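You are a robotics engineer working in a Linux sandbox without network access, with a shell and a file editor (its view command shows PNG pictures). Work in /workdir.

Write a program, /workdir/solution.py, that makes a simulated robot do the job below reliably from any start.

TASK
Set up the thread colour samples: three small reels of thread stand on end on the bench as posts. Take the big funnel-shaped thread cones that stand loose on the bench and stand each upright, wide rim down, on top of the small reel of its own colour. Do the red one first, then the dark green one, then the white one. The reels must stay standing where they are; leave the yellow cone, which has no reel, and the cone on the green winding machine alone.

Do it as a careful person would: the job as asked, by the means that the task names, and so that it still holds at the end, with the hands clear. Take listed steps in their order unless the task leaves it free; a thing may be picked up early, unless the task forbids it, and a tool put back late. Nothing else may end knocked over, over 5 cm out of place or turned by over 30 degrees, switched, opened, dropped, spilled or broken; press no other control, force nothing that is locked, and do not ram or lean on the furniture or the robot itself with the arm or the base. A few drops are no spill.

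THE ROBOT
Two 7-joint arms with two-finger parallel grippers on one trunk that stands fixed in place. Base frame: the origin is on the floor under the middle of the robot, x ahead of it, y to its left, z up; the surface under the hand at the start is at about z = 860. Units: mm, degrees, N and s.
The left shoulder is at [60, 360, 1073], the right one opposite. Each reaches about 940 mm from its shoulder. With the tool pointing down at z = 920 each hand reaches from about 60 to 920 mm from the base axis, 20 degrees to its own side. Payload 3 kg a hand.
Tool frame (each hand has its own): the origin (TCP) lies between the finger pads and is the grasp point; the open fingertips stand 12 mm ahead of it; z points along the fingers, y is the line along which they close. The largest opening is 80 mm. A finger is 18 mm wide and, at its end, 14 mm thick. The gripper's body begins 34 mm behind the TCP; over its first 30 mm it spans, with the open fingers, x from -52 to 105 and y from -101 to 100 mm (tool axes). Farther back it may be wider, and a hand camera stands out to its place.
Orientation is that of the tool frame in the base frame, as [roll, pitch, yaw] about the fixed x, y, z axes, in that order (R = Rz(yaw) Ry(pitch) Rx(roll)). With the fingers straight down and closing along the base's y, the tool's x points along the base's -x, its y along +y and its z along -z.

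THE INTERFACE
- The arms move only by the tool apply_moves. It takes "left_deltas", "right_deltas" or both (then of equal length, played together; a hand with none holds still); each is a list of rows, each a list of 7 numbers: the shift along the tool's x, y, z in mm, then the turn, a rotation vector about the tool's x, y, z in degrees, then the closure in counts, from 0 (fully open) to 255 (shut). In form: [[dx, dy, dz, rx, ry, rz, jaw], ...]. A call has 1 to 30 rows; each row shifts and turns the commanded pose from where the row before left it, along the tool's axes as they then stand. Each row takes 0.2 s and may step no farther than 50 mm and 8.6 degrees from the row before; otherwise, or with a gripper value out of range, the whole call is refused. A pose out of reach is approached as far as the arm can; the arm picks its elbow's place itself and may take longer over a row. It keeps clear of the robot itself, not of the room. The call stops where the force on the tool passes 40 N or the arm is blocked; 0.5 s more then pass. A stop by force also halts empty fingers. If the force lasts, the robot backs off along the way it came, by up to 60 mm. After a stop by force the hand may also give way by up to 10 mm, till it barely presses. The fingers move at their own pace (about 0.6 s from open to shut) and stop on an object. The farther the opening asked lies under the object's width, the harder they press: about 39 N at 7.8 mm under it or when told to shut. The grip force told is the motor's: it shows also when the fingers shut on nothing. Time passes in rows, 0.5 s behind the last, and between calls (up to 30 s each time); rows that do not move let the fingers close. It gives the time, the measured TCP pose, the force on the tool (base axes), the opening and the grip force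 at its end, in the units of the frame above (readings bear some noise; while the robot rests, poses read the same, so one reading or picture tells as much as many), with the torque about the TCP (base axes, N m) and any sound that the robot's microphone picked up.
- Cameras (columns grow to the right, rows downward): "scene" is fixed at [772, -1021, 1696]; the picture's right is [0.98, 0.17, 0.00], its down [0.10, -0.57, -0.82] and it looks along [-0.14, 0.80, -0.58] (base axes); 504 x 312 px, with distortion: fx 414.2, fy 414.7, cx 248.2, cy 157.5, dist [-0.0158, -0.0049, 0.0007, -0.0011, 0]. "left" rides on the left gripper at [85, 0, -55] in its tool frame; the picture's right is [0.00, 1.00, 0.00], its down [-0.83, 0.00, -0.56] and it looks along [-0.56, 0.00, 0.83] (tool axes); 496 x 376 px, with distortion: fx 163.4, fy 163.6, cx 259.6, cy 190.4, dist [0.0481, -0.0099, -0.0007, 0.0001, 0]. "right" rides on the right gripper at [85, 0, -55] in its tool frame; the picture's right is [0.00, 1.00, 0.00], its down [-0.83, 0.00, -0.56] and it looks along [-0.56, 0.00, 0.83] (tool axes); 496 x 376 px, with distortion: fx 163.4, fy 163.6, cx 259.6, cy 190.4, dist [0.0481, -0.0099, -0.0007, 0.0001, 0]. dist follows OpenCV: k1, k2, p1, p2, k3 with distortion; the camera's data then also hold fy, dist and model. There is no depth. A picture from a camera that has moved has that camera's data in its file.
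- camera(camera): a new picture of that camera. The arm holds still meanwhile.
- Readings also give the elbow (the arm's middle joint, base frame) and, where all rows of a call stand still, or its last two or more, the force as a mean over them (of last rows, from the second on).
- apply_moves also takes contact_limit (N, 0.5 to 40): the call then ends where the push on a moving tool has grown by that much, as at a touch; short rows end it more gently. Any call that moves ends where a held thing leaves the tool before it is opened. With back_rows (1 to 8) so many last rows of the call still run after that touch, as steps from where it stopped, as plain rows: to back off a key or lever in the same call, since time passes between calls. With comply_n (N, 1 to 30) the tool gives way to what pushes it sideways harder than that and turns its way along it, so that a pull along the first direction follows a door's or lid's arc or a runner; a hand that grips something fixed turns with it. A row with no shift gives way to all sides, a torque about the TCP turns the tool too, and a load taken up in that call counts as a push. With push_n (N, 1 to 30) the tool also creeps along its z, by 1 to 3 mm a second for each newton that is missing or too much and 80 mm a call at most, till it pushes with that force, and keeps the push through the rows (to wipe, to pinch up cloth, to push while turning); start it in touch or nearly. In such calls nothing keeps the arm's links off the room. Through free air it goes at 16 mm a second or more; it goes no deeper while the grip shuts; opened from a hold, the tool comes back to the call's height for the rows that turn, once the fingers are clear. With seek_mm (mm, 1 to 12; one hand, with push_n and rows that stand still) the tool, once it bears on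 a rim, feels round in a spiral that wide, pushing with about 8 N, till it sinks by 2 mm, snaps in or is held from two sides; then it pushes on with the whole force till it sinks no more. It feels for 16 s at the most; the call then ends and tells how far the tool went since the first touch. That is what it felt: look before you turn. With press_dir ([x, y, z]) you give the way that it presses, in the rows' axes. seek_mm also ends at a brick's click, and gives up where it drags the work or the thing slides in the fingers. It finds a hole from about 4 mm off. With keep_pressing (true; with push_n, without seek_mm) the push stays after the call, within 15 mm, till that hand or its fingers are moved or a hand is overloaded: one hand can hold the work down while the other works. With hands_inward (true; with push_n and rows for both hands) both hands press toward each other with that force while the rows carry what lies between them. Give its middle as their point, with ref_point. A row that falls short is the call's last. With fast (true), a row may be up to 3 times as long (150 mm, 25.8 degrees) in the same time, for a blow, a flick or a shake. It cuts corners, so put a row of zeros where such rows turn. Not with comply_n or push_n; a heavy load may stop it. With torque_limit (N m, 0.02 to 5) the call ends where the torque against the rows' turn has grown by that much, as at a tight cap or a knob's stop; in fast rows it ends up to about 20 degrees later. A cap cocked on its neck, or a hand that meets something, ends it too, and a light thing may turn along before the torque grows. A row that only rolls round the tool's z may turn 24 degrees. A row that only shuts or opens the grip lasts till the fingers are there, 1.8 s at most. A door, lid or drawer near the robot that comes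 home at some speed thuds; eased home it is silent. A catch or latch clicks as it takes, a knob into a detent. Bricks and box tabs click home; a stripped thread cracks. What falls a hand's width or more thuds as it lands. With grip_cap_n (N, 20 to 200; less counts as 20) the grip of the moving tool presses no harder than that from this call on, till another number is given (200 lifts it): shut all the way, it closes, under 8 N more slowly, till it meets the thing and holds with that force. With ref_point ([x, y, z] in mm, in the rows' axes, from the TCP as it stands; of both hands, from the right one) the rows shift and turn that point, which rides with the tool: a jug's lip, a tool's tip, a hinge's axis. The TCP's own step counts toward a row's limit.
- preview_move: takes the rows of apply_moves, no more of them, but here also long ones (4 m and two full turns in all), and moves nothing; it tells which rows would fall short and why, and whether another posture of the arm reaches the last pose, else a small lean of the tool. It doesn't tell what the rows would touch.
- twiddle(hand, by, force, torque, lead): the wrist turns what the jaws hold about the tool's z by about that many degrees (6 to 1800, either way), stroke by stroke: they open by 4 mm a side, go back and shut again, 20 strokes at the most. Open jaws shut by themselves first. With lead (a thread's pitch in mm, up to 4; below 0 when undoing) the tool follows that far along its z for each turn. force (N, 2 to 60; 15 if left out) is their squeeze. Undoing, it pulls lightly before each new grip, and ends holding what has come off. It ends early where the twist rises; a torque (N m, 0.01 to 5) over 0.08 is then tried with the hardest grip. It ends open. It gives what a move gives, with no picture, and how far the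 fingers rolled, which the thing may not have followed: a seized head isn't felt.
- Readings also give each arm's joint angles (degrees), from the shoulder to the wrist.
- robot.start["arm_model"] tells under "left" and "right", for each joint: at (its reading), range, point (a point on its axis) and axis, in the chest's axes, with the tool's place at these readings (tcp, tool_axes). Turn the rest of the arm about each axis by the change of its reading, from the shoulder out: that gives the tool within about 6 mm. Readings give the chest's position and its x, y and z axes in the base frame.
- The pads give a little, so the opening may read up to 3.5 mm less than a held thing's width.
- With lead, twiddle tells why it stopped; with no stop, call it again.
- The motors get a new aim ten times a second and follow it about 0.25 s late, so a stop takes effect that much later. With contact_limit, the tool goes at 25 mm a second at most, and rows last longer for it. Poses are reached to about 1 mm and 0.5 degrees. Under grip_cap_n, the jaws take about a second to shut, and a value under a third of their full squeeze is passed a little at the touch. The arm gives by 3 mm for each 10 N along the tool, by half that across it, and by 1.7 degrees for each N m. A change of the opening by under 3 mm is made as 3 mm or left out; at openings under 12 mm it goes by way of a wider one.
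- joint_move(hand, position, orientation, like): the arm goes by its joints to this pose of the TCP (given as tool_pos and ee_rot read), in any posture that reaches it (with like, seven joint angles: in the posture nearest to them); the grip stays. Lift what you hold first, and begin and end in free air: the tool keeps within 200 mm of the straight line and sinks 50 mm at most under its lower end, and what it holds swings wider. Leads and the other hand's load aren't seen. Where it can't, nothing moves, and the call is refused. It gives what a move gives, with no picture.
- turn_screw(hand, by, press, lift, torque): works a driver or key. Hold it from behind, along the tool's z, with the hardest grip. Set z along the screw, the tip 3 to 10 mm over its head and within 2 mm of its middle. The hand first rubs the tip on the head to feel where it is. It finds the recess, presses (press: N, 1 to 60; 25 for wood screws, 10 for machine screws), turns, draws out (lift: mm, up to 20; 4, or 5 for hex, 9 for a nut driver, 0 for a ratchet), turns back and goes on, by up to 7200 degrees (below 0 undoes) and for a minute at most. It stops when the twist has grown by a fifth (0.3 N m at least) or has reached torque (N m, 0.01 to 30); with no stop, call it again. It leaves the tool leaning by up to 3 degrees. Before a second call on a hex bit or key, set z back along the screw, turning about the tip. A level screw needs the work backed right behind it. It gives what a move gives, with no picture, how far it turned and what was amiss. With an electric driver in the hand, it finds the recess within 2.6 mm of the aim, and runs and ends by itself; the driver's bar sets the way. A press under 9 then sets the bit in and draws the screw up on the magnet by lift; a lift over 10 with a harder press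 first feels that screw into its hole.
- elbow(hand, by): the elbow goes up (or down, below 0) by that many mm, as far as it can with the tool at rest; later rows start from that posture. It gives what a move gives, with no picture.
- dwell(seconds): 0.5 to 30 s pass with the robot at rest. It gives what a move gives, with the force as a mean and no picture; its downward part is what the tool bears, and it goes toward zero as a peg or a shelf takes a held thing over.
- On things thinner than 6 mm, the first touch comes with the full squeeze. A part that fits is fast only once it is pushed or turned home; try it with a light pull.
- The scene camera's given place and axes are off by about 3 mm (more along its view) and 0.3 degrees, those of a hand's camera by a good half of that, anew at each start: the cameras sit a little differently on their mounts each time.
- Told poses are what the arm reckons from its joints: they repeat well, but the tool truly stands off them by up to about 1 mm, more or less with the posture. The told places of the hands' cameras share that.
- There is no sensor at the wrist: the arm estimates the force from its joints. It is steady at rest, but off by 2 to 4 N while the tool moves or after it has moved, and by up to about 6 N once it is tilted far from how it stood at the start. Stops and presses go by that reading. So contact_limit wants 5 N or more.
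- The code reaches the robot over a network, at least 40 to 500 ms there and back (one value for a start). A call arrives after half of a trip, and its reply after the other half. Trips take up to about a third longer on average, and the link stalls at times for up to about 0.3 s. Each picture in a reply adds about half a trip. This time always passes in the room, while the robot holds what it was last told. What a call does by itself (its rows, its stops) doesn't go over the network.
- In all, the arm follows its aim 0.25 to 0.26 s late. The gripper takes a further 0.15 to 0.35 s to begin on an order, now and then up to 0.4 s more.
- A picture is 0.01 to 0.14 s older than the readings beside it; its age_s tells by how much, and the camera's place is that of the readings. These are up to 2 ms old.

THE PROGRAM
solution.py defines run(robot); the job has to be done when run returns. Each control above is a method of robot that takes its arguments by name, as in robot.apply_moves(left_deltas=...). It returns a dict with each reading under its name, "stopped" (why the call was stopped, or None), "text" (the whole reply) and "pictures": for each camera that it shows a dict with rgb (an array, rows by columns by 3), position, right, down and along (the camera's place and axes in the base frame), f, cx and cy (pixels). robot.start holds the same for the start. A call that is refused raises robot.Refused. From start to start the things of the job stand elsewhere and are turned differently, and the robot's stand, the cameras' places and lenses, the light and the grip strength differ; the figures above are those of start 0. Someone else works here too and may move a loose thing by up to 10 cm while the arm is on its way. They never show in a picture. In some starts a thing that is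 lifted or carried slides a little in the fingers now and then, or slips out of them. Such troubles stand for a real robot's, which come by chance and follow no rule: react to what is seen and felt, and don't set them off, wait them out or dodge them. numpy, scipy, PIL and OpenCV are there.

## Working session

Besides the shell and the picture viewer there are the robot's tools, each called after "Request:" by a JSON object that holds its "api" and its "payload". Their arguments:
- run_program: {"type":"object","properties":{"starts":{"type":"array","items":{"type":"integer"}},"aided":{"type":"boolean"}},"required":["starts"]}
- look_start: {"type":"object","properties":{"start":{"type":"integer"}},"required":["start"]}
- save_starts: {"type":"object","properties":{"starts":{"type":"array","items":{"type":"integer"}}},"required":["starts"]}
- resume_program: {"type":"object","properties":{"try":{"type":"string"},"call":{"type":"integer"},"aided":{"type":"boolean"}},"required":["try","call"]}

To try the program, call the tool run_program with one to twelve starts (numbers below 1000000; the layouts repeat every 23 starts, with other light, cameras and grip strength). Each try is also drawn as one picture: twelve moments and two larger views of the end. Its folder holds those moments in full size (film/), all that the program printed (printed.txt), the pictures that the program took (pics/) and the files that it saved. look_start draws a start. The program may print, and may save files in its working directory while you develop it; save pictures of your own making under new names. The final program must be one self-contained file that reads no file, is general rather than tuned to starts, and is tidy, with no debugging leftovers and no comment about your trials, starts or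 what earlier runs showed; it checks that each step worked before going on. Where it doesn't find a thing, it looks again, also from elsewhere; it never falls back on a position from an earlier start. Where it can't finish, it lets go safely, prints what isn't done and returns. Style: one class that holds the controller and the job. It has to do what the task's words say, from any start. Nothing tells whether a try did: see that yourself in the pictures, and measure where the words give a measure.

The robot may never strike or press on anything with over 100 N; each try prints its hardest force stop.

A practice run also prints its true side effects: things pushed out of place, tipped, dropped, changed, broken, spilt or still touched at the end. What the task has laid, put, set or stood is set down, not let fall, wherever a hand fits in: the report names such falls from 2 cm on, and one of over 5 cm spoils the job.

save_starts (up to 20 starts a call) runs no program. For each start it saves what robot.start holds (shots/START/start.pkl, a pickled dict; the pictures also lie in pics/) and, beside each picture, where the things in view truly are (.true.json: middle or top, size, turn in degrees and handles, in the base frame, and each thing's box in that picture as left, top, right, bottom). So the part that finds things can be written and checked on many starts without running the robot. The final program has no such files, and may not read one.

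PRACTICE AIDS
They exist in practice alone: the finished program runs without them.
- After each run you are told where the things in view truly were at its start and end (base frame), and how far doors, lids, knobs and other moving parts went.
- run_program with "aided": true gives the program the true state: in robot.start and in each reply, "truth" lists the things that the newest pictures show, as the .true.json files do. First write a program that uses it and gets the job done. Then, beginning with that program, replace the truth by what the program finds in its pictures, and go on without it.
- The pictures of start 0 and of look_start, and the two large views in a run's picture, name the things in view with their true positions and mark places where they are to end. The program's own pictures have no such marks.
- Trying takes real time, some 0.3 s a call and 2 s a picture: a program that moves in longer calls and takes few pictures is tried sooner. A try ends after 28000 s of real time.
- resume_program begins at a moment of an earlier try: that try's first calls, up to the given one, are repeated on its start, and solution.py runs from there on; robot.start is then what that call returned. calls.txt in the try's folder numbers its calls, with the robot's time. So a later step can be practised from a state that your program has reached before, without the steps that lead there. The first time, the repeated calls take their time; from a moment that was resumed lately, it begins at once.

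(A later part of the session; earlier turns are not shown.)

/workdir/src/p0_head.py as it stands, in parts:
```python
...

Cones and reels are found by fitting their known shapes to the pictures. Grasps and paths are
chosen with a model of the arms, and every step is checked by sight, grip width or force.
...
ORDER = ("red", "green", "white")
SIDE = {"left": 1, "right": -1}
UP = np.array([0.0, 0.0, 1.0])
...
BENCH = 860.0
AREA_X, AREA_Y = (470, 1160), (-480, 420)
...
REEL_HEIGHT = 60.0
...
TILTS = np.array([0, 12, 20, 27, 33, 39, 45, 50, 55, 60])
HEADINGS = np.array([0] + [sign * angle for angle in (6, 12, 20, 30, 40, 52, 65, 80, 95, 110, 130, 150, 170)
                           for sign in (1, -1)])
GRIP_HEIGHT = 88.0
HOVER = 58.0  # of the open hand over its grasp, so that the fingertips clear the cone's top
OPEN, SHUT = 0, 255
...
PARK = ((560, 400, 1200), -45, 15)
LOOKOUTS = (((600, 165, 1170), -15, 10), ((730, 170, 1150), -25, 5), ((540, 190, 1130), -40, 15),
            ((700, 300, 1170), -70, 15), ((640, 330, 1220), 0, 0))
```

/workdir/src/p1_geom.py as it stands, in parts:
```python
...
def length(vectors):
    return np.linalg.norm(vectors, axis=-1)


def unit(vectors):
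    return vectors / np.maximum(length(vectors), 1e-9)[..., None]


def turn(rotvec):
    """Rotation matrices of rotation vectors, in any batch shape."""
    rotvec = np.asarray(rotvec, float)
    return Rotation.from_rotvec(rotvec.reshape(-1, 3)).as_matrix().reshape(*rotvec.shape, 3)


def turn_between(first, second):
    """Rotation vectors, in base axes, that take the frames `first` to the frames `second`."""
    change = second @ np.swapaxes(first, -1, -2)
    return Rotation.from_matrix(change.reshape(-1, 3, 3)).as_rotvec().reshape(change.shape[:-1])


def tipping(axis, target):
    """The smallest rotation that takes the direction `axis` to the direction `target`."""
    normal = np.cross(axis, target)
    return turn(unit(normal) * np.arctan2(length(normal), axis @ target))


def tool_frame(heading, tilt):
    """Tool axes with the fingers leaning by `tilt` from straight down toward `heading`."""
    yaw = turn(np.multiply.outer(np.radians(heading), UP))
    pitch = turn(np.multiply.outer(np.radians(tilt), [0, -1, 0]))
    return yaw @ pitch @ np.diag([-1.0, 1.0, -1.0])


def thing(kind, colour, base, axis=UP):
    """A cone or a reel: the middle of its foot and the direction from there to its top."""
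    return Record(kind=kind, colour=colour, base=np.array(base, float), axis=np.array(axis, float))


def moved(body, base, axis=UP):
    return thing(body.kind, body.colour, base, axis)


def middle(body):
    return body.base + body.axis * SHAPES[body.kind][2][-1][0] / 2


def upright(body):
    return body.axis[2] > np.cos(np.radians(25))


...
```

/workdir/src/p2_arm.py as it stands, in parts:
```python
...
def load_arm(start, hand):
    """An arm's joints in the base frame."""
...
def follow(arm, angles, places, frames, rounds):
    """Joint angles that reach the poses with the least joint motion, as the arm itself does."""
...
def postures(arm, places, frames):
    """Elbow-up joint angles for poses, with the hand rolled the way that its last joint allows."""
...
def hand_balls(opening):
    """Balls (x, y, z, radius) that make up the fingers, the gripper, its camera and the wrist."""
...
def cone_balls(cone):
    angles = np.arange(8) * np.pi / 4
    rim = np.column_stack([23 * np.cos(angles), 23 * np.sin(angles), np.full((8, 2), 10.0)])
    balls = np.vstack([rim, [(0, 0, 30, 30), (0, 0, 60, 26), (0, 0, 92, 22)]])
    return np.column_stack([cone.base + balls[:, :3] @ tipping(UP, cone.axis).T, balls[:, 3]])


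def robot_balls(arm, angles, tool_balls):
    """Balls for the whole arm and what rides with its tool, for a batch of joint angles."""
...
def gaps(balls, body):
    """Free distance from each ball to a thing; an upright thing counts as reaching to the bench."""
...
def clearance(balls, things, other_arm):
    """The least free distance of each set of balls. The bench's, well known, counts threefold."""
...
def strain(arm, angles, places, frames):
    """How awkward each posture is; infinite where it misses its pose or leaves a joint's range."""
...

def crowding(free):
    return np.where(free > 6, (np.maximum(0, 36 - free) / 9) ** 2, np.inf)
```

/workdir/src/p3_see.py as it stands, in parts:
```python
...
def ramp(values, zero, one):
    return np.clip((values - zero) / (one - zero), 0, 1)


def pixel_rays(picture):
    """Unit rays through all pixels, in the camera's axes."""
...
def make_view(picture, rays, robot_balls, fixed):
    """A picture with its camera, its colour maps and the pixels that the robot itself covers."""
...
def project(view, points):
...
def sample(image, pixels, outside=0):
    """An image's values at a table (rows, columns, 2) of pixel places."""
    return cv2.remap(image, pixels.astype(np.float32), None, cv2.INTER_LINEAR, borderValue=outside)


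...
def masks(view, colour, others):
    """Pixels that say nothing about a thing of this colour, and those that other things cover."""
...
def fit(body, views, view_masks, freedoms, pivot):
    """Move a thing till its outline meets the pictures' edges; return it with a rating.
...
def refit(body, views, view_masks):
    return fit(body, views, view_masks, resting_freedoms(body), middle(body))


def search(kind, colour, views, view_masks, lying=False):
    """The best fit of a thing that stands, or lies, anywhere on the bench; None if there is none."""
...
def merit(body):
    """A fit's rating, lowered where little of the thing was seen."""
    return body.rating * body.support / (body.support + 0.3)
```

```bash
cd /workdir; cat > src/p4_job.py <<'E'

# --------------------------------------------------------------------------------------- job

class ThreadSamples:
    """Keeps track of the things, drives the arms and does the job.

    A step that fails raises RuntimeError; the job then frees its hands, looks again and goes on.
    """

    KEYS = ([("cone", colour) for colour in ("red", "green", "yellow", "white")]
            + [("reel", colour) for colour in ORDER])

    def __init__(self, robot):
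        self.robot = robot
        self.readings = robot.start
        self.arms = {hand: load_arm(robot.start, hand) for hand in SIDE}
        self.rays = {name: pixel_rays(picture) for name, picture in robot.start["pictures"].items()}
        self.random = np.random.default_rng(0)
        self.jaws = dict.fromkeys(SIDE, OPEN)
        self.things = {}  # where each (kind, colour) was last seen at rest
        self.missing = set(self.KEYS)
        self.carrier = None  # the hand that holds a cone
        self.load = None  # that cone, in the tool's axes
        self.cells = np.mgrid[AREA_X[0]:AREA_X[1]:10, AREA_Y[0]:AREA_Y[1]:10, BENCH:BENCH + 1].T[0]
        self.bare = np.zeros(self.cells.shape[:2], bool)  # cells seen to be bare bench

    # ------------------------------------------------------------------------------ readings

    def pose(self, hand):
        frame = Rotation.from_euler("xyz", self.readings[f"{hand}_ee_rot"], degrees=True)
        return np.array(self.readings[f"{hand}_tool_pos"]), frame.as_matrix()

    def angles(self, hand):
        return np.array([self.readings[f"{hand}_joint angles"]], float)

    def opening(self, hand):
        return self.readings[f"{hand}_gripper_width"]

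    def balls(self, hand):
        return robot_balls(self.arms[hand], self.angles(hand), hand_balls(self.opening(hand)))[0]

    def carried(self):
        """The held cone in the base frame."""
        place, frame = self.pose(self.carrier)
        return moved(self.load, place + frame @ self.load.base, frame @ self.load.axis)

    def hold(self, hand, cone):
        place, frame = self.pose(hand)
        self.carrier, self.load = hand, moved(cone, (cone.base - place) @ frame, cone.axis @ frame)

    def others(self, key):
        return [body for other, body in self.things.items() if other != key]

    @staticmethod
    def other_hand(hand):
        return "right" if hand == "left" else "left"

    # -------------------------------------------------------------------------------- moving

    def play(self, hand, rows, **limits):
        """Run rows till they end or the arm is stopped; tell why it was."""
        for first in range(0, len(rows), 30):
            self.readings = self.robot.apply_moves(**{f"{hand}_deltas": rows[first:first + 30]}, **limits)
            if hand == self.carrier and self.opening(hand) < 30:
                self.missing.add(("cone", self.load.colour))
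                self.carrier = self.load = None
                raise RuntimeError("the cone slipped out of the fingers")
            if self.readings["stopped"]:
                return self.readings["stopped"]
        return None

    def move(self, hand, places, turns, pace, **limits):
        """Pass through places in straight legs, turned from the present frame by `turns`."""
        place, start = self.pose(hand)
        rotvec, rows, course = np.zeros(3), [], np.zeros(3)
        for goal, goal_rotvec in zip(places, turns):
            shift, change = goal - place, goal_rotvec - rotvec
            count = int(np.ceil(max(length(shift) / pace, np.degrees(length(change)) / min(8, pace / 3))))
            if count and rows and unit(shift) @ course < 0.7:
                rows.append([0] * 6 + [self.jaws[hand]])
            for step in range(count):
                frame = turn(rotvec + change * step / count) @ start
                row = np.r_[shift @ frame, np.degrees(change @ frame)] / count
                rows.append(row.tolist() + [self.jaws[hand]])
            place, rotvec, course = goal, goal_rotvec, unit(shift) if count else course
        return self.play(hand, rows, **limits)

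    def slide(self, hand, place, frame=None, pace=15, **limits):
        """One straight move; tell why it was stopped, if it was."""
        change = np.zeros(3) if frame is None else turn_between(self.pose(hand)[1], frame)
        return self.move(hand, [place], [change], pace, **limits)

    def rise(self, hand, height):
        if self.slide(hand, self.pose(hand)[0] + height * UP, pace=12):
            raise RuntimeError("the hand was stopped on its way up")

    def set_jaws(self, hand, closure):
        self.jaws[hand] = closure
        self.play(hand, [[0] * 6 + [closure]])

    def travel(self, hand, place, frame):
        """Go to a pose by a path that clears everything."""
        for spread in (60, 130):
            path = self.route(hand, place, frame, spread)
            if path:
                break
        else:
            raise RuntimeError(f"no clear path for the {hand} hand")
        stopped = self.move(hand, *path, pace=20 if hand == self.carrier else 40)
        if stopped or length(self.pose(hand)[0] - place) > 12:
            raise RuntimeError(f"the {hand} hand did not arrive: {stopped or 'out of reach'}")

    def station(self, hand, pose):
        """Go to one of the poses that are given for the left hand, unless the hand is there."""
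        (x, y, z), heading, tilt = pose
        place, frame = np.array([x, SIDE[hand] * y, z], float), tool_frame(SIDE[hand] * heading, tilt)
        if length(self.pose(hand)[0] - place) > 15:
            self.travel(hand, place, frame)

    # ------------------------------------------------------------------------------ planning

    def route(self, hand, goal, goal_frame, spread, count=160):
        """The best of many paths that go up, across by way of two bends, and down; or None."""
        arm, laden = self.arms[hand], hand == self.carrier
        start, frame = self.pose(hand)
        chance = self.random
        levels = chance.uniform(*((985, 1150) if laden else (1000, 1220)), (count, 1))
        levels = levels + chance.normal(0, 20, (count, 2)).clip(0)
        ends = np.tile([start, goal], (count, 1, 1))
        lift = np.maximum(levels - ends[..., 2], 0)[..., None]
        homeward = unit((arm.points[0] - ends) * [1, 1, 0])
        tops = ends + lift * (UP + chance.choice([0, 0, 0.5, 1], (count, 2, 1)) * homeward)
        bends = np.array([[0.7, 0.3], [0.3, 0.7]]) @ tops
        bends[..., 2] = np.where(chance.random((count, 1)) < 0.5, levels, bends[..., 2])
        bends[..., :2] += chance.normal(0, spread, (count, 2, 2)) * chance.choice([0, 0.5, 1], (count, 1, 1))
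        keys = np.concatenate([ends[:, :1], tops[:, :1], bends, tops[:, 1:], ends[:, 1:]], 1)
        progress = np.array([0, 0, 0.3, 0.7, 1, 1])
        rotvecs = np.tile(turn_between(frame, goal_frame), (count, 1))
        if length(rotvecs[0]) > 1.2:
            rotvecs[::2] -= 2 * np.pi * unit(rotvecs[0])

        tool = hand_balls(self.opening(hand))
        if laden:
            tool = np.vstack([tool, cone_balls(self.load)])
        things, idle = list(self.things.values()), self.balls(self.other_hand(hand))
        idle = idle[idle[:, 3] > 18]
        angles = np.repeat(self.angles(hand), count, axis=0)
        at_start = clearance(robot_balls(arm, angles[:1], tool), things, idle)[0]
        cost, places, share = np.zeros(count), keys[:, 0], 0
        for leg, steps in enumerate((5, 8, 10, 8, 5)):
            for part in np.arange(1, steps + 1) / steps:
                last_places, last_share = places, share
                places = keys[:, leg] + part * (keys[:, leg + 1] - keys[:, leg])
                share = progress[leg] + part * (progress[leg + 1] - progress[leg])
                frames = turn(share * rotvecs) @ frame
                angles = follow(arm, angles, places, frames, 3)
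                free = clearance(robot_balls(arm, angles, tool), things, idle)
                toll = 1 + 0.3 * strain(arm, angles, places, frames) + crowding(free, min(6, at_start - 1))
                if laden:
                    toll += self.drop_risk(places + frames @ self.load.base)
                cost += toll * (length(places - last_places) + 80 * (share - last_share) * length(rotvecs) + 0.1)
        best = cost.argmin()
        return (keys[best, 1:], np.outer(progress[1:], rotvecs[best])) if np.isfinite(cost[best]) else None

    def drop_risk(self, bases):
        """What it costs to carry a cone high, or over other things."""
        risk = (bases[:, 2] - BENCH) / 80
        for body in self.things.values():
            risk += 4 * ramp(length((bases - middle(body))[:, :2]), 95, 55)
        return risk

    def pose_costs(self, hand, places, frames, key):
        """How crowded and awkward it is to open the hand in each pose and to rise from it."""
        arm = self.arms[hand]
        angles = postures(arm, places, frames)
        above = follow(arm, angles, places + HOVER * UP, frames, 5)
        free = clearance(robot_balls(arm, angles, hand_balls(80)), self.others(key), ())
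        return crowding(free) + np.maximum(strain(arm, angles, places, frames),
                                           strain(arm, above, places + HOVER * UP, frames))

    def bearing(self, hand, place):
        x, y, _ = place - self.arms[hand].points[0]
        return np.degrees(np.arctan2(y, x))

    def grasps(self, cone):
        """For each hand and tilt, the cost and the tool frame of the best heading on this cone."""
        costs, frames = [], []
        for hand in SIDE:
            lying_toward = np.degrees(np.arctan2(cone.axis[1], cone.axis[0]))
            first = self.bearing(hand, cone.base) if upright(cone) else lying_toward
            options = tipping(UP, cone.axis) @ tool_frame(*np.meshgrid(first + HEADINGS, TILTS))
            flat = options.reshape(-1, 3, 3)
            places = np.tile(cone.base + GRIP_HEIGHT * cone.axis, (len(flat), 1))
            table = self.pose_costs(hand, places, flat, ("cone", cone.colour)).reshape(options.shape[:2])
            table += (HEADINGS / (90 if upright(cone) else 8)) ** 2 + ((TILTS[:, None] - 20) / 35) ** 2
            costs.extend(table.min(axis=1))
            frames.extend(options[np.arange(len(TILTS)), table.argmin(axis=1)])
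        return np.array(costs), frames

    def seat(self, colour):
        """Where the cone's foot belongs: on its reel, a little away from a very close neighbour."""
        seat = self.things["reel", colour].base + REEL_HEIGHT * UP
        for body in self.things.values():
            if body.colour != colour and body.base[2] > BENCH + 45:
                away = (seat - body.base) * [1, 1, 0]
                seat = seat + unit(away) * np.clip(79 - length(away), 0, 3)
        return seat

    def free_spots(self, cone, count):
        """Places on the bare bench, among the things but clear of them, the handiest first."""
        bare = self.bare | (length((self.cells - cone.base)[..., :2]) < 45)
        spots = self.cells[cv2.erode(bare.astype(np.uint8), np.ones((9, 9))) > 0]
        bases = np.array([body.base for body in self.things.values()])[:, :2]
        spots = spots[((spots[:, :2] >= bases.min(axis=0)) & (spots[:, :2] <= bases.max(axis=0))).all(axis=1)]
        feet = np.column_stack([spots + 20 * UP, np.full(len(spots), 33)])
        room = np.min([gaps(feet, body) for body in self.others(("cone", cone.colour))], axis=0)
        worth = np.where(room > 25, 2 * np.minimum(room, 90) - length(spots - cone.base), -np.inf)
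        chosen = []
        while len(chosen) < count and np.isfinite(worth).any():
            chosen.append(spots[worth.argmax()])
            worth[length(spots - chosen[-1]) < 45] = -np.inf
        return chosen

    def plan(self, colour):
        """Choose the hand, its grasp frame, and a spot on the way if the cone needs a new grasp."""
        cone = self.things["cone", colour]
        picks, frames = self.grasps(cone)
        seats, _ = self.grasps(moved(cone, self.seat(colour)))
        costs, stop = picks + seats, None
        if costs.min() > 10 and np.isfinite(seats.min()):
            for spot in self.free_spots(cone, 20):
                stops, _ = self.grasps(moved(cone, spot))
                by_way = picks + stops + (stops + seats).min() + 5 + length(spot - cone.base) / 200
                if by_way.min() < costs.min():
                    costs, stop = by_way, spot
        best = costs.argmin()
        if not np.isfinite(costs[best]):
            raise RuntimeError(f"no clear grasp takes the {colour} cone to its reel")
        return list(SIDE)[best // len(TILTS)], frames[best], stop

    def release_pose(self, foot):
        """The best tool pose in which the held cone stands upright at `foot`; None if there is none."""
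        hand, cone = self.carrier, self.carried()
        frame = self.pose(hand)[1]
        righted = tipping(cone.axis, UP) @ frame
        heading = np.degrees(np.arctan2(-righted[0, 1], righted[1, 1]))
        swings = np.r_[0, self.bearing(hand, foot) + HEADINGS - heading]
        frames = turn(np.outer(np.radians(swings), UP)) @ righted
        places = foot - frames @ self.load.base
        costs = self.pose_costs(hand, places, frames, ("cone", cone.colour))
        costs += (((heading + swings - self.bearing(hand, foot) + 180) % 360 - 180) / 90) ** 2
        costs += length(turn_between(frame, frames)) * 0.5
        best = costs.argmin()
        return (places[best], frames[best]) if np.isfinite(costs[best]) else None

    # ------------------------------------------------------------------------------- looking

    def take_views(self, cameras):
        balls = np.vstack([self.balls(hand) for hand in SIDE])
        balls[:, 3] += np.where(balls[:, 3] > 30, 8, 1)
        views = []
        for name in cameras:
            picture = self.robot.camera(camera=name)["pictures"][name]
            views.append(make_view(picture, self.rays[name], balls, name not in SIDE))
        return [view for view in views if view]

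    def look(self, *cameras):
        """Bring all things up to date from new pictures; tell whether all is as it was."""
        views = self.take_views(cameras)
        if not views:
            return True
        for view in views:
            self.bare |= sample(view.maps["wood"] * ~view.covered, project(view, self.cells)) > 0.6
        if self.carrier:
            self.find_load(views)
        unchanged = True
        for key in self.KEYS:
            if not (self.carrier and key == ("cone", self.load.colour)):
                unchanged &= self.find(key, views)
        return unchanged

    def find(self, key, views):
        """Check one thing against the views, and search for it if it is not in its place."""
        kind, colour = key
        others = [body for other, body in self.things.items() if other != key and other not in self.missing]
        view_masks = [masks(view, colour, others + ([self.carried()] if self.carrier else [])) for view in views]
        known, was_missing = self.things.get(key), key in self.missing
        if not was_missing:
            seen = refit(known, views, view_masks)
            if seen.support < 0.5:
                return True
            if seen.rating > 0.72:
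                self.things[key] = seen
                return length(seen.base - known.base) < 10
            self.missing.add(key)
        fits = [search(kind, colour, views, view_masks)]
        if kind == "cone" and not (fits[0] and fits[0].rating > 0.9):
            fits.append(search(kind, colour, views, view_masks, lying=True))
        if kind == "cone" and ("reel", colour) in self.things:
            fits.append(refit(thing(kind, colour, self.seat(colour)), views, view_masks))
        best = max(filter(None, fits), key=merit, default=None)
        if best and best.rating > 0.72 and best.support > 0.9:
            self.things[key] = best
            self.missing.discard(key)
            return known is not None and length(best.base - known.base) < 10
        return was_missing

    def find_load(self, views):
        """Measure how the cone sits between the fingers, where it may have slid or swung."""
        cone = self.carried()
        place, frame = self.pose(self.carrier)
        closing = frame[:, 1]
        across, still = np.cross(closing, cone.axis), np.zeros(3)
        freedoms = [np.r_[5 * across, still], np.r_[1.5 * closing, still], np.r_[8 * cone.axis, still],
                    np.r_[still, 0.15 * closing], np.r_[still, 0.04 * across]]
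        view_masks = [masks(view, cone.colour, self.others(("cone", cone.colour))) for view in views]
        best = fit(cone, views, view_masks, freedoms, place)
        if best.rating < 0.85:
            for swing in np.radians([-40, -25, -12, 0, 12, 25, 40]):
                rotation = turn(swing * closing)
                for sunk in (0, 12):
                    seed = moved(cone, place + rotation @ (cone.base - place - sunk * cone.axis),
                                 rotation @ cone.axis)
                    other = fit(seed, views, view_masks, freedoms, place)
                    best = other if merit(other) > merit(best) + 0.04 else best
        if best.rating > 0.6 and best.support > 0.1:
            self.hold(self.carrier, best)

    def wanted(self):
        """The things of the job whose place is not known."""
        return sorted(key for key in self.missing if key[1] in ORDER)

    def survey(self, lookouts=(None, *LOOKOUTS)):
        """Look from here and then from one place after another, till nothing is missing."""
        for lookout in lookouts:
            if not self.wanted():
                return
            for hand in SIDE:
                if lookout and hand != self.carrier:
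                    try:
                        self.station(hand, lookout)
                    except RuntimeError as error:
                        print(f"Looking from where the hand is: {error}.")
            self.look("left", "right", "scene")
        if self.wanted():
            raise RuntimeError("cannot find the " + ", ".join(f"{c} {kind}" for kind, c in self.wanted()))

    # -------------------------------------------------------------------------------- the job

    def is_done(self, colour):
        if {("cone", colour), ("reel", colour)} & (self.missing | (set(self.KEYS) - set(self.things))):
            return False
        cone, reel = self.things["cone", colour], self.things["reel", colour]
        return upright(cone) and length(cone.base - reel.base - REEL_HEIGHT * UP) < 9

    def pick_up(self, colour):
        """Take the cone and lift it; return the spot where it is to change grasps, if any."""
        key = "cone", colour
        for _ in range(6):
            self.survey()
            hand, frame, stop = self.plan(colour)

            def grip_place():
                return self.things[key].base + GRIP_HEIGHT * self.things[key].axis

            self.station(self.other_hand(hand), PARK)
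            self.travel(hand, grip_place() + HOVER * UP, frame)
            if not self.look(hand):
                continue
            self.slide(hand, grip_place() + 45 * UP, frame)
            stopped = self.slide(hand, grip_place(), frame, pace=5, contact_limit=8)
            if stopped or not self.look(hand):
                self.rise(hand, HOVER)
                self.look("left", "right", "scene")
                continue
            if length(self.pose(hand)[0] - grip_place()) > 2:
                self.slide(hand, grip_place(), frame)
            self.set_jaws(hand, SHUT)
            if abs(self.opening(hand) - GRIP_WIDTH) > 7:
                self.missing.add(key)
                raise RuntimeError("the fingers did not close on the cone as expected")
            self.hold(hand, self.things[key])
            self.lifted_from = self.things.pop(key)
            self.rise(hand, 35)
            self.look(hand)
            return stop
        raise RuntimeError(f"the {colour} cone was not where the hand came for it")

    def touch_down(self, hand, depth):
        """Lower the hand till it is stopped twice at one height; False if it sinks by `depth`."""
        floor, last = self.pose(hand)[0] - depth * UP, np.inf
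        for _ in range(6):
            if not self.slide(hand, floor, pace=1.5, contact_limit=5):
                break
            height = self.pose(hand)[0][2]
            if last - height < 1.5:
                return True
            last = height
        return False

    def let_go(self):
        """Open the fingers round the cone where it stands, and rise clear of it."""
        hand, cone = self.carrier, self.carried()
        level = BENCH + REEL_HEIGHT * (cone.base[2] > BENCH + REEL_HEIGHT / 2)
        self.things["cone", cone.colour] = moved(cone, [*cone.base[:2], level])
        self.carrier = self.load = None
        self.set_jaws(hand, OPEN)
        self.rise(hand, HOVER)
        self.look(hand)

    def set_down(self, spot=None):
        """Stand the held cone on its reel, or on a spot of the bench."""
        hand, colour = self.carrier, self.load.colour

        def foot():
            return self.seat(colour) if spot is None else spot

        def in_line(offset, angle):
            cone = self.carried()
            return (length((cone.base - foot())[:2]) < offset
                    and cone.axis[2] > np.cos(np.radians(angle)))

        def come_to(height):
            frame = tipping(self.carried().axis, UP) @ self.pose(hand)[1]
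            return not self.slide(hand, foot() + height * UP - frame @ self.load.base, frame, pace=6)

        for _ in range(6):
            self.survey()
            pose = self.release_pose(foot())
            if pose is None:
                raise RuntimeError("the cone cannot be set down there with this grasp")
            self.travel(hand, pose[0] + 38 * UP, pose[1])
            if not (self.look(hand) and in_line(12, 8)):
                continue
            if come_to(14) and self.look(hand) and in_line(8, 5):
                come_to(8)
                if self.touch_down(hand, 20) and self.look(hand) and in_line(6, 6):
                    if abs(self.carried().base[2] - foot()[2]) < 8:
                        return self.let_go()
            self.rise(hand, max(5, foot()[2] + 38 - self.carried().base[2]))
            self.look(hand)
        raise RuntimeError("the cone did not come to rest in its place")

    def free_hands(self):
        """After a failed step: put a held cone down on the bench, open the hands and lift them."""
        try:
            if self.carrier:
                for spot in self.free_spots(self.carried(), 20):
                    if self.release_pose(spot):
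                        self.set_down(spot)
                        break
        except (RuntimeError, self.robot.Refused) as error:
            print(f"While putting the cone back: {error}.")
        try:
            if self.carrier:
                self.touch_down(self.carrier, self.carried().base[2] - BENCH + 12)
                self.let_go()
        except (RuntimeError, self.robot.Refused) as error:
            print(f"While letting go: {error}.")
        for hand in SIDE:
            if self.jaws[hand] != OPEN:
                self.set_jaws(hand, OPEN)
            place = self.pose(hand)[0]
            if place[2] < 1080:
                self.slide(hand, np.r_[place[:2], 1090], pace=12)

    def do_colour(self, colour):
        """Work on one cone till it is seen to stand on its reel; False if that cannot be had."""
        for _ in range(7):
            try:
                self.survey()
                if self.is_done(colour):
                    return True
                self.set_down(self.pick_up(colour))
            except (RuntimeError, self.robot.Refused) as error:
                print(f"The {colour} cone: {error}.")
                self.free_hands()
                self.look("left", "right", "scene")
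        return self.is_done(colour)

    def run(self):
        try:
            self.survey(LOOKOUTS)
        except RuntimeError as error:
            print(f"At the outset: {error}.")
        for _ in range(2):
            finished = all(self.do_colour(colour) for colour in ORDER)
            for hand in SIDE:
                try:
                    self.station(hand, LOOKOUTS[0])
                except RuntimeError as error:
                    print(f"While withdrawing: {error}.")
            self.look("left", "right", "scene")
            left_over = [colour for colour in ORDER if not self.is_done(colour)]
            if not (finished and left_over):
                break
        print(f"Not done: the {', '.join(left_over)} cone." if left_over
              else "All three cones stand on their reels.")


def run(robot):
    ThreadSamples(robot).run()
E
python3 - <<'E'
s=open('/workdir/src/p2_arm.py').read()
s=s.replace('''def crowding(free):
    return np.where(free > 6,''','''def crowding(free, least=6):
    """The cost of coming so near to things; infinite under the least clearance."""
    return np.where(free > least,''')
open('/workdir/src/p2_arm.py','w').write(s)
s=open('/workdir/src/p0_head.py').read()
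s=s.replace("GRIP_HEIGHT = 88.0\n","GRIP_HEIGHT, GRIP_WIDTH = 88.0, 45.0\n")
open('/workdir/src/p0_head.py','w').write(s)
s=open('/workdir/src/p4_job.py').read()
s=s.replace("            self.lifted_from = self.things.pop(key)\n","            del self.things[key]\n")
open('/workdir/src/p4_job.py','w').write(s)
E
cat > src/dev.py <<'E'


# ---- development harness
import pickle, time, traceback
np.set_printoptions(precision=1, suppress=True, linewidth=220)
class Dev(ThreadSamples):
    def __init__(self, robot):
        super().__init__(robot); self.log=[]; self.truth=None; self.t0=time.process_time()
        cam=robot.camera
        self.pics=[]
        job=self
        class R:
            Refused=robot.Refused; start=robot.start
            def apply_moves(s,**k): return robot.apply_moves(**k)
            def camera(s,camera):
                r=cam(camera=camera); job.pics.append((camera,r['pictures'][camera])); job.truth=r.get('truth'); return r
        self.robot=R()
    def play(self, hand, rows, **limits):
        try: return super().play(hand, rows, **limits)
        finally:
            r=self.readings
            print(f"  {r['clock']:6.1f} {hand[0]} rows {len(rows):2d} {r[hand+'_tool_pos']} {r[hand+'_ee_rot']} q{np.round(r[hand+'_joint angles']).astype(int).tolist()} w{r[hand+'_gripper_width']} F{r[hand+'_force']} {(r['stopped'] or '')[:110]}")
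    def plan(self, colour):
        r=super().plan(colour); print('PLAN',colour,r[0],'tilt',round(np.degrees(np.arccos(-r[1][2,2]))),'via',r[2]); return r
    def look(self,*cameras):
        self.pics=[]
        before=dict(things={k:vars(v).copy() for k,v in self.things.items()},missing=set(self.missing),carrier=self.carrier,load=self.load and vars(self.load).copy(),readings={k:v for k,v in self.readings.items() if k not in('pictures','arm_model')})
        old=dict(self.things)
        ok=super().look(*cameras)
        self.log.append(dict(before,pics=self.pics,truth=self.truth))
        out=[]
        for k in self.KEYS:
            held=self.carrier and k==('cone',self.load.colour)
            b=self.carried() if held else self.things.get(k)
            if b is None or (not held and b is old.get(k)): continue
            s=f"{k[0][0]}{k[1][0]}"
            if self.truth and k[1] in ORDER:
                t=self.truth[2*ORDER.index(k[1])+(k[0]=='reel')]; e=middle(b)-t['centre']
                s+=f"({e[0]:.0f},{e[1]:.0f},{e[2]:.0f})"
                if held or t['tilt']: s+=f"t{np.degrees(np.arccos(min(1,b.axis[2]))):.0f}/{t['tilt']}"
            else:
                s+=f"[{b.base[0]:.0f},{b.base[1]:.0f},{b.base[2]:.0f}]"
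                if held: s+=f"t{np.degrees(np.arccos(min(1,b.axis[2]))):.0f}"
            s+=f" {b.rating:.2f}/{b.support:.1f}" if hasattr(b,'rating') else f" HELD {getattr(self,'lr','')}"
            out.append(s)
        print(f"LOOK{len(self.log)-1} {'/'.join(c[0] for c in cameras)} {'ok' if ok else 'CHANGED'}",' '.join(out),'MISSING '+str(sorted(self.missing)) if self.missing else '')
        self.lr=''
        return ok
    def hold(self,hand,cone):
        super().hold(hand,cone); self.lr=f"{cone.rating:.2f}/{cone.support:.1f}" if hasattr(cone,'rating') else ''
def run(robot):
    job=Dev(robot)
    try: job.run()
    except Exception: traceback.print_exc(); print(traceback.format_exc())
    print('cpu',round(time.process_time()-job.t0,1))
    pickle.dump(dict(start={k:v for k,v in robot.start.items()},log=job.log),open('log.pkl','wb'))
E
cat > mk.sh <<'E'
#!/bin/bash
cd /workdir
cat src/p0_head.py src/p1_geom.py src/p2_arm.py src/p3_see.py src/p4_job.py > core.py
if [ "$1" = final ]; then cp core.py solution.py; else cat core.py src/dev.py ${2:+src/$2} > solution.py; fi
python3 -m py_compile solution.py
E
chmod +x mk.sh; ./mk.sh
```

```text
(no output)
```

Request:
{"api": "run_program", "payload": {"starts": [0], "aided": true}}

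```text
start 0: the program ran to its end; ended at 362 s after 336 calls; force stops 0; side effects: none; picture: runs/004_start0/film.png
truly, at the start (base frame, mm): thread cone middle [674.0, 51.0, 917.0], turned -128.0 degrees; reel of thread middle [855.0, -7.0, 890.0], turned 132.0 degrees; thread cone middle [562.0, -148.0, 917.0], turned 1.0 degrees; reel of thread middle [842.0, -106.0, 890.0], turned 20.0 degrees; thread cone middle [541.0, 91.0, 917.0], turned 81.0 degrees; reel of thread middle [872.0, -235.0, 890.0], turned -166.0 degrees; coated screen middle [750.0, 320.0, 871.0], turned -90.0 degrees; bare screen middle [750.0, -450.0, 871.0], turned -90.0 degrees
truly, at the end (base frame, mm): thread cone middle [860.0, -5.0, 977.0], turned -127.0 degrees; reel of thread middle [854.0, -7.0, 890.0], turned 132.0 degrees; thread cone middle [844.0, -104.0, 977.0], turned 9.0 degrees; reel of thread middle [844.0, -105.0, 890.0], turned 20.0 degrees; thread cone middle [541.0, 91.0, 917.0], turned 81.0 degrees; reel of thread middle [872.0, -235.0, 890.0], turned -166.0 degrees; coated screen middle [750.0, 320.0, 871.0], turned -90.0 degrees; bare screen middle [750.0, -450.0, 871.0], turned -90.0 degrees
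truly, parts that move: exposure unit power switch slides from 0 (shut) to 16 (open) mm: -0 at the start, -0 to -0 on the way, -0 at the end
1,0) 0.89/1.0 rr(4,-0,0) 1.00/1.0 rg(1,-1,0) 0.97/0.7 
   337.5 r rows  1 [539.5, 90.4, 994.0] [179.7, 20.0, -136.9] q[17, 18, 27, 116, -14, 29, 10] w80.2 F[0.2, 1.0, 0.4] 
   340.2 r rows 10 [540.4, 89.3, 947.8] [-179.8, 19.7, -137.2] q[20, 22, 23, 117, -19, 24, 14] w80.2 F[-0.5, -0.8, 0.5] 
LOOK110 r CHANGED cr(-13,-1,0) 0.88/0.9 cw(-3,-3,0) 0.85/1.0 rr(6,-1,0) 0.98/1.0 
   342.3 r rows  5 [539.9, 89.3, 1006.1] [-179.9, 19.7, -137.2] q[17, 16, 27, 116, -14, 31, 10] w80.2 F[0.7, -1.1, -1.0] 
LOOK111 l/r/s CHANGED cr(-2,-1,0) 0.97/2.7 cg(0,1,0) 0.93/2.0 cy[1088,1,860] 0.90/2.0 cw(-1,-1,0) 0.88/3.0 rr(5,-1,0) 0.94/1.4 rg(1,-1,0) 0.83/1.8 rw(-2,-2,0) 0.96/1.2 
PLAN white right tilt 20 via None
   345.3 r rows  5 [540.3, 89.1, 1005.6] [180.0, 20.1, -136.9] q[17, 16, 27, 116, -14, 30, 9] w80.2 F[-0.6, 0.7, 0.4] 
LOOK112 r CHANGED cr(-19,0,0) 0.98/1.0 cw(-1,-2,0) 0.89/1.0 rr(4,-1,0) 1.00/1.0 rg(1,-1,0) 0.97/0.7 
PLAN white right tilt 20 via None
   347.7 r rows  5 [540.4, 89.2, 1006.5] [-179.9, 20.1, -136.9] q[17, 16, 27, 116, -14, 30, 9] w80.2 F[-0.7, 0.9, 0.0] 
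LOOK113 r ok cr(-25,1,0) 0.97/1.0 cw(-1,-2,0) 0.88/1.0 rr(4,-1,0) 1.00/1.0 rg(2,-1,0) 0.97/0.7 
   348.9 r rows  1 [540.6, 89.4, 993.0] [-179.9, 20.2, -136.9] q[18, 17, 26, 116, -15, 28, 10] w80.2 F[-0.4, -1.3, -0.5] 
   351.6 r rows 10 [539.7, 89.1, 947.9] [179.8, 19.7, -137.0] q[17, 22, 26, 117, -20, 24, 14] w80.2 F[0.8, 0.0, 1.4] 
LOOK114 r CHANGED cr(-13,-1,0) 0.88/0.9 cw(-3,-3,0) 0.86/1.0 rr(7,-1,0) 0.97/1.0 
   353.5 r rows  5 [539.4, 88.7, 1005.0] [179.8, 19.7, -137.0] q[15, 17, 29, 116, -14, 30, 10] w80.2 F[0.6, 1.9, 0.0] 
LOOK115 l/r/s CHANGED cr(-3,-1,0) 0.97/2.7 cg(-0,1,0) 0.93/2.0 cy[1088,1,860] 0.90/2.0 cw(-1,-1,0) 0.88/3.0 rr(5,-0,0) 0.93/1.4 rg(1,-1,0) 0.83/1.7 rw(-2,-2,0) 0.96/1.2 
The white cone: the white cone was not where the hand came for it.
   356.7 r rows  8 [539.3, 88.7, 1090.6] [179.8, 19.8, -136.9] q[13, 10, 32, 111, -8, 41, 5] w80.2 F[-0.1, 0.2, 0.7] 
LOOK116 l/r/s ok cr(-1,-1,0) 0.98/2.7 cg(-1,1,0) 0.94/2.6 cy[1088,2,860] 0.84/2.2 cw(-1,-1,0) 0.92/3.0 rr(3,-0,0) 0.95/1.4 rg(3,-0,0) 0.85/1.9 rw(-3,-2,0) 0.97/1.2 
While withdrawing: no clear path for the left hand.
   360.9 r rows  9 [600.5, -164.8, 1170.3] [179.9, 10.1, -164.8] q[0, -4, 20, 111, 1, 63, 4] w80.2 F[-1.2, -0.1, 0.0] 
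LOOK117 l/r/s ok cr(1,-0,0) 0.99/2.7 cg(0,-0,0) 0.95/3.0 cy[1090,-0,860] 0.92/3.0 cw(0,-0,0) 0.94/3.0 rr(3,-1,0) 0.92/1.2 rg(3,1,0) 0.82/1.4 rw(1,-1,0) 0.99/2.1 
Not done: the white cone.
cpu 38.9
```

```bash
cd /workdir && ls && cat mk.sh && wc -l src/* && cat src/p0_head.py src/p1_geom.py src/p2_arm.py
```

```text
__pycache__
an0.py
an1.py
an2.py
an3.py
an4.py
an5.py
an6.py
core.py
ev0.py
ev1.py
fe0.py
kin0.py
mk.sh
mont.py
pics
runs
shots
solution.py
src
start0
v
#!/bin/bash
cd /workdir
cat src/p0_head.py src/p1_geom.py src/p2_arm.py src/p3_see.py src/p4_job.py > core.py
if [ "$1" = final ]; then cp core.py solution.py; else cat core.py src/dev.py ${2:+src/$2} > solution.py; fi
python3 -m py_compile solution.py
   56 src/dev.py
   63 src/kin.py
   44 src/p0_head.py
   56 src/p1_geom.py
  127 src/p2_arm.py
  284 src/p3_see.py
  502 src/p4_job.py
 1132 total
"""Stand the red, dark green and white thread cones on the reels of their own colour.

Cones and reels are found by fitting their known shapes to the pictures. Grasps and paths are
chosen with a model of the arms, and every step is checked by sight, grip width or force.
Units: mm, degrees (radians in rotation vectors), N.
"""
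from types import SimpleNamespace as Record

import cv2
import numpy as np
from scipy.spatial.distance import cdist
from scipy.spatial.transform import Rotation

ORDER = ("red", "green", "white")
SIDE = {"left": 1, "right": -1}
UP = np.array([0.0, 0.0, 1.0])

# The room: the bench's height, the stretch of it that is searched, the wall and its cupboard.
BENCH = 860.0
AREA_X, AREA_Y = (470, 1160), (-480, 420)
WALL_X = 1120.0
CUPBOARD_X, CUPBOARD_Z = 870.0, 1380.0

# Rings (height, radius) of the three convex parts of each shape; the middle one is the thread.
SHAPES = {
    "cone": (((0, 33), (2, 33), (6, 31)), ((6, 31), (97, 20), (106, 12)), ((106, 11), (114, 11))),
    "reel": (((0, 20), (3, 20)), ((3, 17.5), (57, 17.5)), ((57, 20), (60, 20))),
}
REEL_HEIGHT = 60.0
LYING_SLOPE = np.radians(7.8)  # of a fallen cone's axis, which rests on rim and shoulder

# Grasps: the lean of the fingers against the cone's axis, and their headings round that axis.
TILTS = np.array([0, 12, 20, 27, 33, 39, 45, 50, 55, 60])
HEADINGS = np.array([0] + [sign * angle for angle in (6, 12, 20, 30, 40, 52, 65, 80, 95, 110, 130, 150, 170)
                           for sign in (1, -1)])
GRIP_HEIGHT, GRIP_WIDTH = 88.0, 45.0
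HOVER = 58.0  # of the open hand over its grasp, so that the fingertips clear the cone's top
OPEN, SHUT = 0, 255

# Poses of the left hand (place, heading, tilt); those of the right hand are their mirror images.
PARK = ((560, 400, 1200), -45, 15)
LOOKOUTS = (((600, 165, 1170), -15, 10), ((730, 170, 1150), -25, 5), ((540, 190, 1130), -40, 15),
            ((700, 300, 1170), -70, 15), ((640, 330, 1220), 0, 0))


# ---------------------------------------------------------------------------------- geometry

def length(vectors):
    return np.linalg.norm(vectors, axis=-1)


def unit(vectors):
    return vectors / np.maximum(length(vectors), 1e-9)[..., None]


def turn(rotvec):
    """Rotation matrices of rotation vectors, in any batch shape."""
    rotvec = np.asarray(rotvec, float)
    return Rotation.from_rotvec(rotvec.reshape(-1, 3)).as_matrix().reshape(*rotvec.shape, 3)


def turn_between(first, second):
    """Rotation vectors, in base axes, that take the frames `first` to the frames `second`."""
    change = second @ np.swapaxes(first, -1, -2)
    return Rotation.from_matrix(change.reshape(-1, 3, 3)).as_rotvec().reshape(change.shape[:-1])


def tipping(axis, target):
    """The smallest rotation that takes the direction `axis` to the direction `target`."""
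    normal = np.cross(axis, target)
    return turn(unit(normal) * np.arctan2(length(normal), axis @ target))


def tool_frame(heading, tilt):
    """Tool axes with the fingers leaning by `tilt` from straight down toward `heading`."""
    yaw = turn(np.multiply.outer(np.radians(heading), UP))
    pitch = turn(np.multiply.outer(np.radians(tilt), [0, -1, 0]))
    return yaw @ pitch @ np.diag([-1.0, 1.0, -1.0])


def thing(kind, colour, base, axis=UP):
    """A cone or a reel: the middle of its foot and the direction from there to its top."""
    return Record(kind=kind, colour=colour, base=np.array(base, float), axis=np.array(axis, float))


def moved(body, base, axis=UP):
    return thing(body.kind, body.colour, base, axis)


def middle(body):
    return body.base + body.axis * SHAPES[body.kind][2][-1][0] / 2


def upright(body):
    return body.axis[2] > np.cos(np.radians(25))


def thread_radius(kind, height):
    return np.interp(height, *np.transpose(SHAPES[kind][1]))


# --------------------------------------------------------------------------------- arm model

def load_arm(start, hand):
    """An arm's joints in the base frame."""
    model = {name: np.array(values, float) for name, values in start["arm_model"][hand].items()}
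    chest, axes = np.array(start["chest position"]), np.array(start["chest axes"])
    return Record(side=SIDE[hand], at=model["at"], low=model["range"][:, 0], high=model["range"][:, 1],
                  points=chest + model["point"] @ axes, axes=unit(model["axis"] @ axes),
                  tcp=chest + model["tcp"] @ axes,
                  frame=Rotation.from_matrix((model["tool_axes"] @ axes).T).as_matrix())


def forward(arm, angles):
    """Tool places and frames, joint points and joint axes for a batch of joint angles."""
    rotation, shift = np.tile(np.eye(3), (len(angles), 1, 1)), np.zeros((len(angles), 3))
    steps = turn(np.radians(angles - arm.at)[..., None] * arm.axes)
    points, axes = [], []
    for joint, (point, axis) in enumerate(zip(arm.points, arm.axes)):
        points.append(rotation @ point + shift)
        axes.append(rotation @ axis)
        rotation = rotation @ steps[:, joint]
        shift = points[-1] - rotation @ point
    return rotation @ arm.tcp + shift, rotation @ arm.frame, np.stack(points, 1), np.stack(axes, 1)


def follow(arm, angles, places, frames, rounds):
    """Joint angles that reach the poses with the least joint motion, as the arm itself does."""
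    for _ in range(rounds):
        tcp, frame, points, axes = forward(arm, angles)
        error = np.hstack([(places - tcp) / 300, turn_between(frame, frames)])
        slopes = np.concatenate([np.cross(axes, tcp[:, None] - points) / 300, axes], 2)
        gram = np.swapaxes(slopes, 1, 2) @ slopes + 1e-3 * np.eye(6)
        step = np.degrees(slopes @ np.linalg.solve(gram, error[..., None]))[..., 0]
        angles = angles + step / np.maximum(1, np.abs(step).max(axis=1, keepdims=True) / 20)
    return angles


def postures(arm, places, frames):
    """Elbow-up joint angles for poses, with the hand rolled the way that its last joint allows."""
    def wrapped(roll):
        centre = (arm.low[6] + arm.high[6]) / 2
        return (roll - centre + 180) % 360 - 180 + centre

    reach = places - arm.points[0]
    angles = np.tile([0.0, 25, 0, 85, 0, 50, 0], (len(places), 1))
    angles[:, 0] = np.degrees(np.arctan2(reach[:, 1], reach[:, 0])) * arm.axes[0, 2]
    _, frame, _, axes = forward(arm, angles)
    angles[:, 6] = np.degrees((turn_between(frame, frames) * axes[:, 6]).sum(axis=1))
    angles = follow(arm, angles, places, frames, 16)
    angles[:, 6] = wrapped(angles[:, 6])
    return angles


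def hand_balls(opening):
    """Balls (x, y, z, radius) that make up the fingers, the gripper, its camera and the wrist."""
    balls = [(0, side * (opening / 2 + y), z, radius) for side in (-1, 1)
             for y, z, radius in ((7, 3, 11), (9, -11, 12), (13, -25, 15))]
    balls += [(0, y, -53, 22) for y in range(-80, 81, 20)] + [(0, y, -78, 33) for y in range(-70, 71, 35)]
    balls += [(-41, 0, -48, 19), (-41, 0, -68, 19), (97, 0, -67, 20), (75, 0, -76, 12), (55, 0, -85, 12)]
    balls += [(0, -62, -120, 36), (0, 62, -120, 36), (0, 0, -130, 48), (0, 0, -180, 52), (0, 0, -240, 55)]
    return np.array(balls, float)


def cone_balls(cone):
    angles = np.arange(8) * np.pi / 4
    rim = np.column_stack([23 * np.cos(angles), 23 * np.sin(angles), np.full((8, 2), 10.0)])
    balls = np.vstack([rim, [(0, 0, 30, 30), (0, 0, 60, 26), (0, 0, 92, 22)]])
    return np.column_stack([cone.base + balls[:, :3] @ tipping(UP, cone.axis).T, balls[:, 3]])


def robot_balls(arm, angles, tool_balls):
    """Balls for the whole arm and what rides with its tool, for a batch of joint angles."""
    tcp, frame, points, axes = forward(arm, angles)
    shoulder, elbow, wrist = points[:, 0], points[:, 3], points[:, 5]
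    back, inward = arm.side * axes[:, 4], -arm.side * axes[:, 5]
    links = [(wrist + behind * back + aside * inward, radius) for behind, aside, radius in
             ((0, 0, 56), (0, 75, 52), (70, 85, 42), (140, 65, 42), (200, 25, 52), (260, 0, 60), (330, 0, 62))]
    links += [((wrist + points[:, 6]) / 2, 55), (elbow + 50 * axes[:, 3], 65), (elbow - 50 * axes[:, 3], 65)]
    links += [(shoulder + share * (points[:, 2] - shoulder), 80) for share in (0, 0.3, 0.6, 0.85)]
    centres = np.concatenate([tcp[:, None] + tool_balls[:, :3] @ np.swapaxes(frame, 1, 2),
                              np.stack([centre for centre, _ in links], 1)], 1)
    radii = np.r_[tool_balls[:, 3], [radius for _, radius in links]]
    return np.dstack([centres, np.broadcast_to(radii, centres.shape[:2])])


def corner_gap(first, second):
    """Distance from a convex corner, given the distances beyond each of its two faces."""
    return np.where(np.minimum(first, second) > 0, np.hypot(first, second), np.maximum(first, second))


def gaps(balls, body):
    """Free distance from each ball to a thing; an upright thing counts as reaching to the bench."""
    offsets = balls[..., :3] - body.base
    height = offsets @ body.axis
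    top, radii = (114, (33, 18)) if body.kind == "cone" else (REEL_HEIGHT, (20, 20))
    aside = length(offsets - height[..., None] * body.axis) - np.interp(height, (0, top), radii)
    beyond = height - top if upright(body) else np.maximum(height - top, -height)
    return corner_gap(aside, beyond) - balls[..., 3]


def clearance(balls, things, other_arm):
    """The least free distance of each set of balls. The bench's, well known, counts threefold."""
    x, z, radius = balls[..., 0], balls[..., 2], balls[..., 3]
    free = np.minimum(3 * (z - radius - BENCH), corner_gap(CUPBOARD_X - x, CUPBOARD_Z - z) - radius)
    for body in things:
        free = np.minimum(free, gaps(balls, body))
    if len(other_arm):
        apart = (cdist(balls[..., :3].reshape(-1, 3), other_arm[:, :3]) - other_arm[:, 3]).min(axis=1)
        free = np.minimum(free, apart.reshape(free.shape) - radius - 25)
    return free.min(axis=-1)


def strain(arm, angles, places, frames):
    """How awkward each posture is; infinite where it misses its pose or leaves a joint's range."""
    tcp, frame, _, _ = forward(arm, angles)
    spare = np.minimum(angles - arm.low, arm.high - angles).min(axis=1)
    cost = (np.maximum(0, 52 - angles[:, 3]) / 10) ** 2 + (np.maximum(0, 20 - spare) / 8) ** 2
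    cost += (angles[:, 4] / 70) ** 2 + (angles[:, 2] / 70) ** 2
    good = (length(tcp - places) < 2) & (length(turn_between(frame, frames)) < 0.02)
    return np.where(good & (spare > 4) & (angles[:, 3] > 31), cost, np.inf)


def crowding(free, least=6):
    """The cost of coming so near to things; infinite under the least clearance."""
    return np.where(free > least, (np.maximum(0, 36 - free) / 9) ** 2, np.inf)
```

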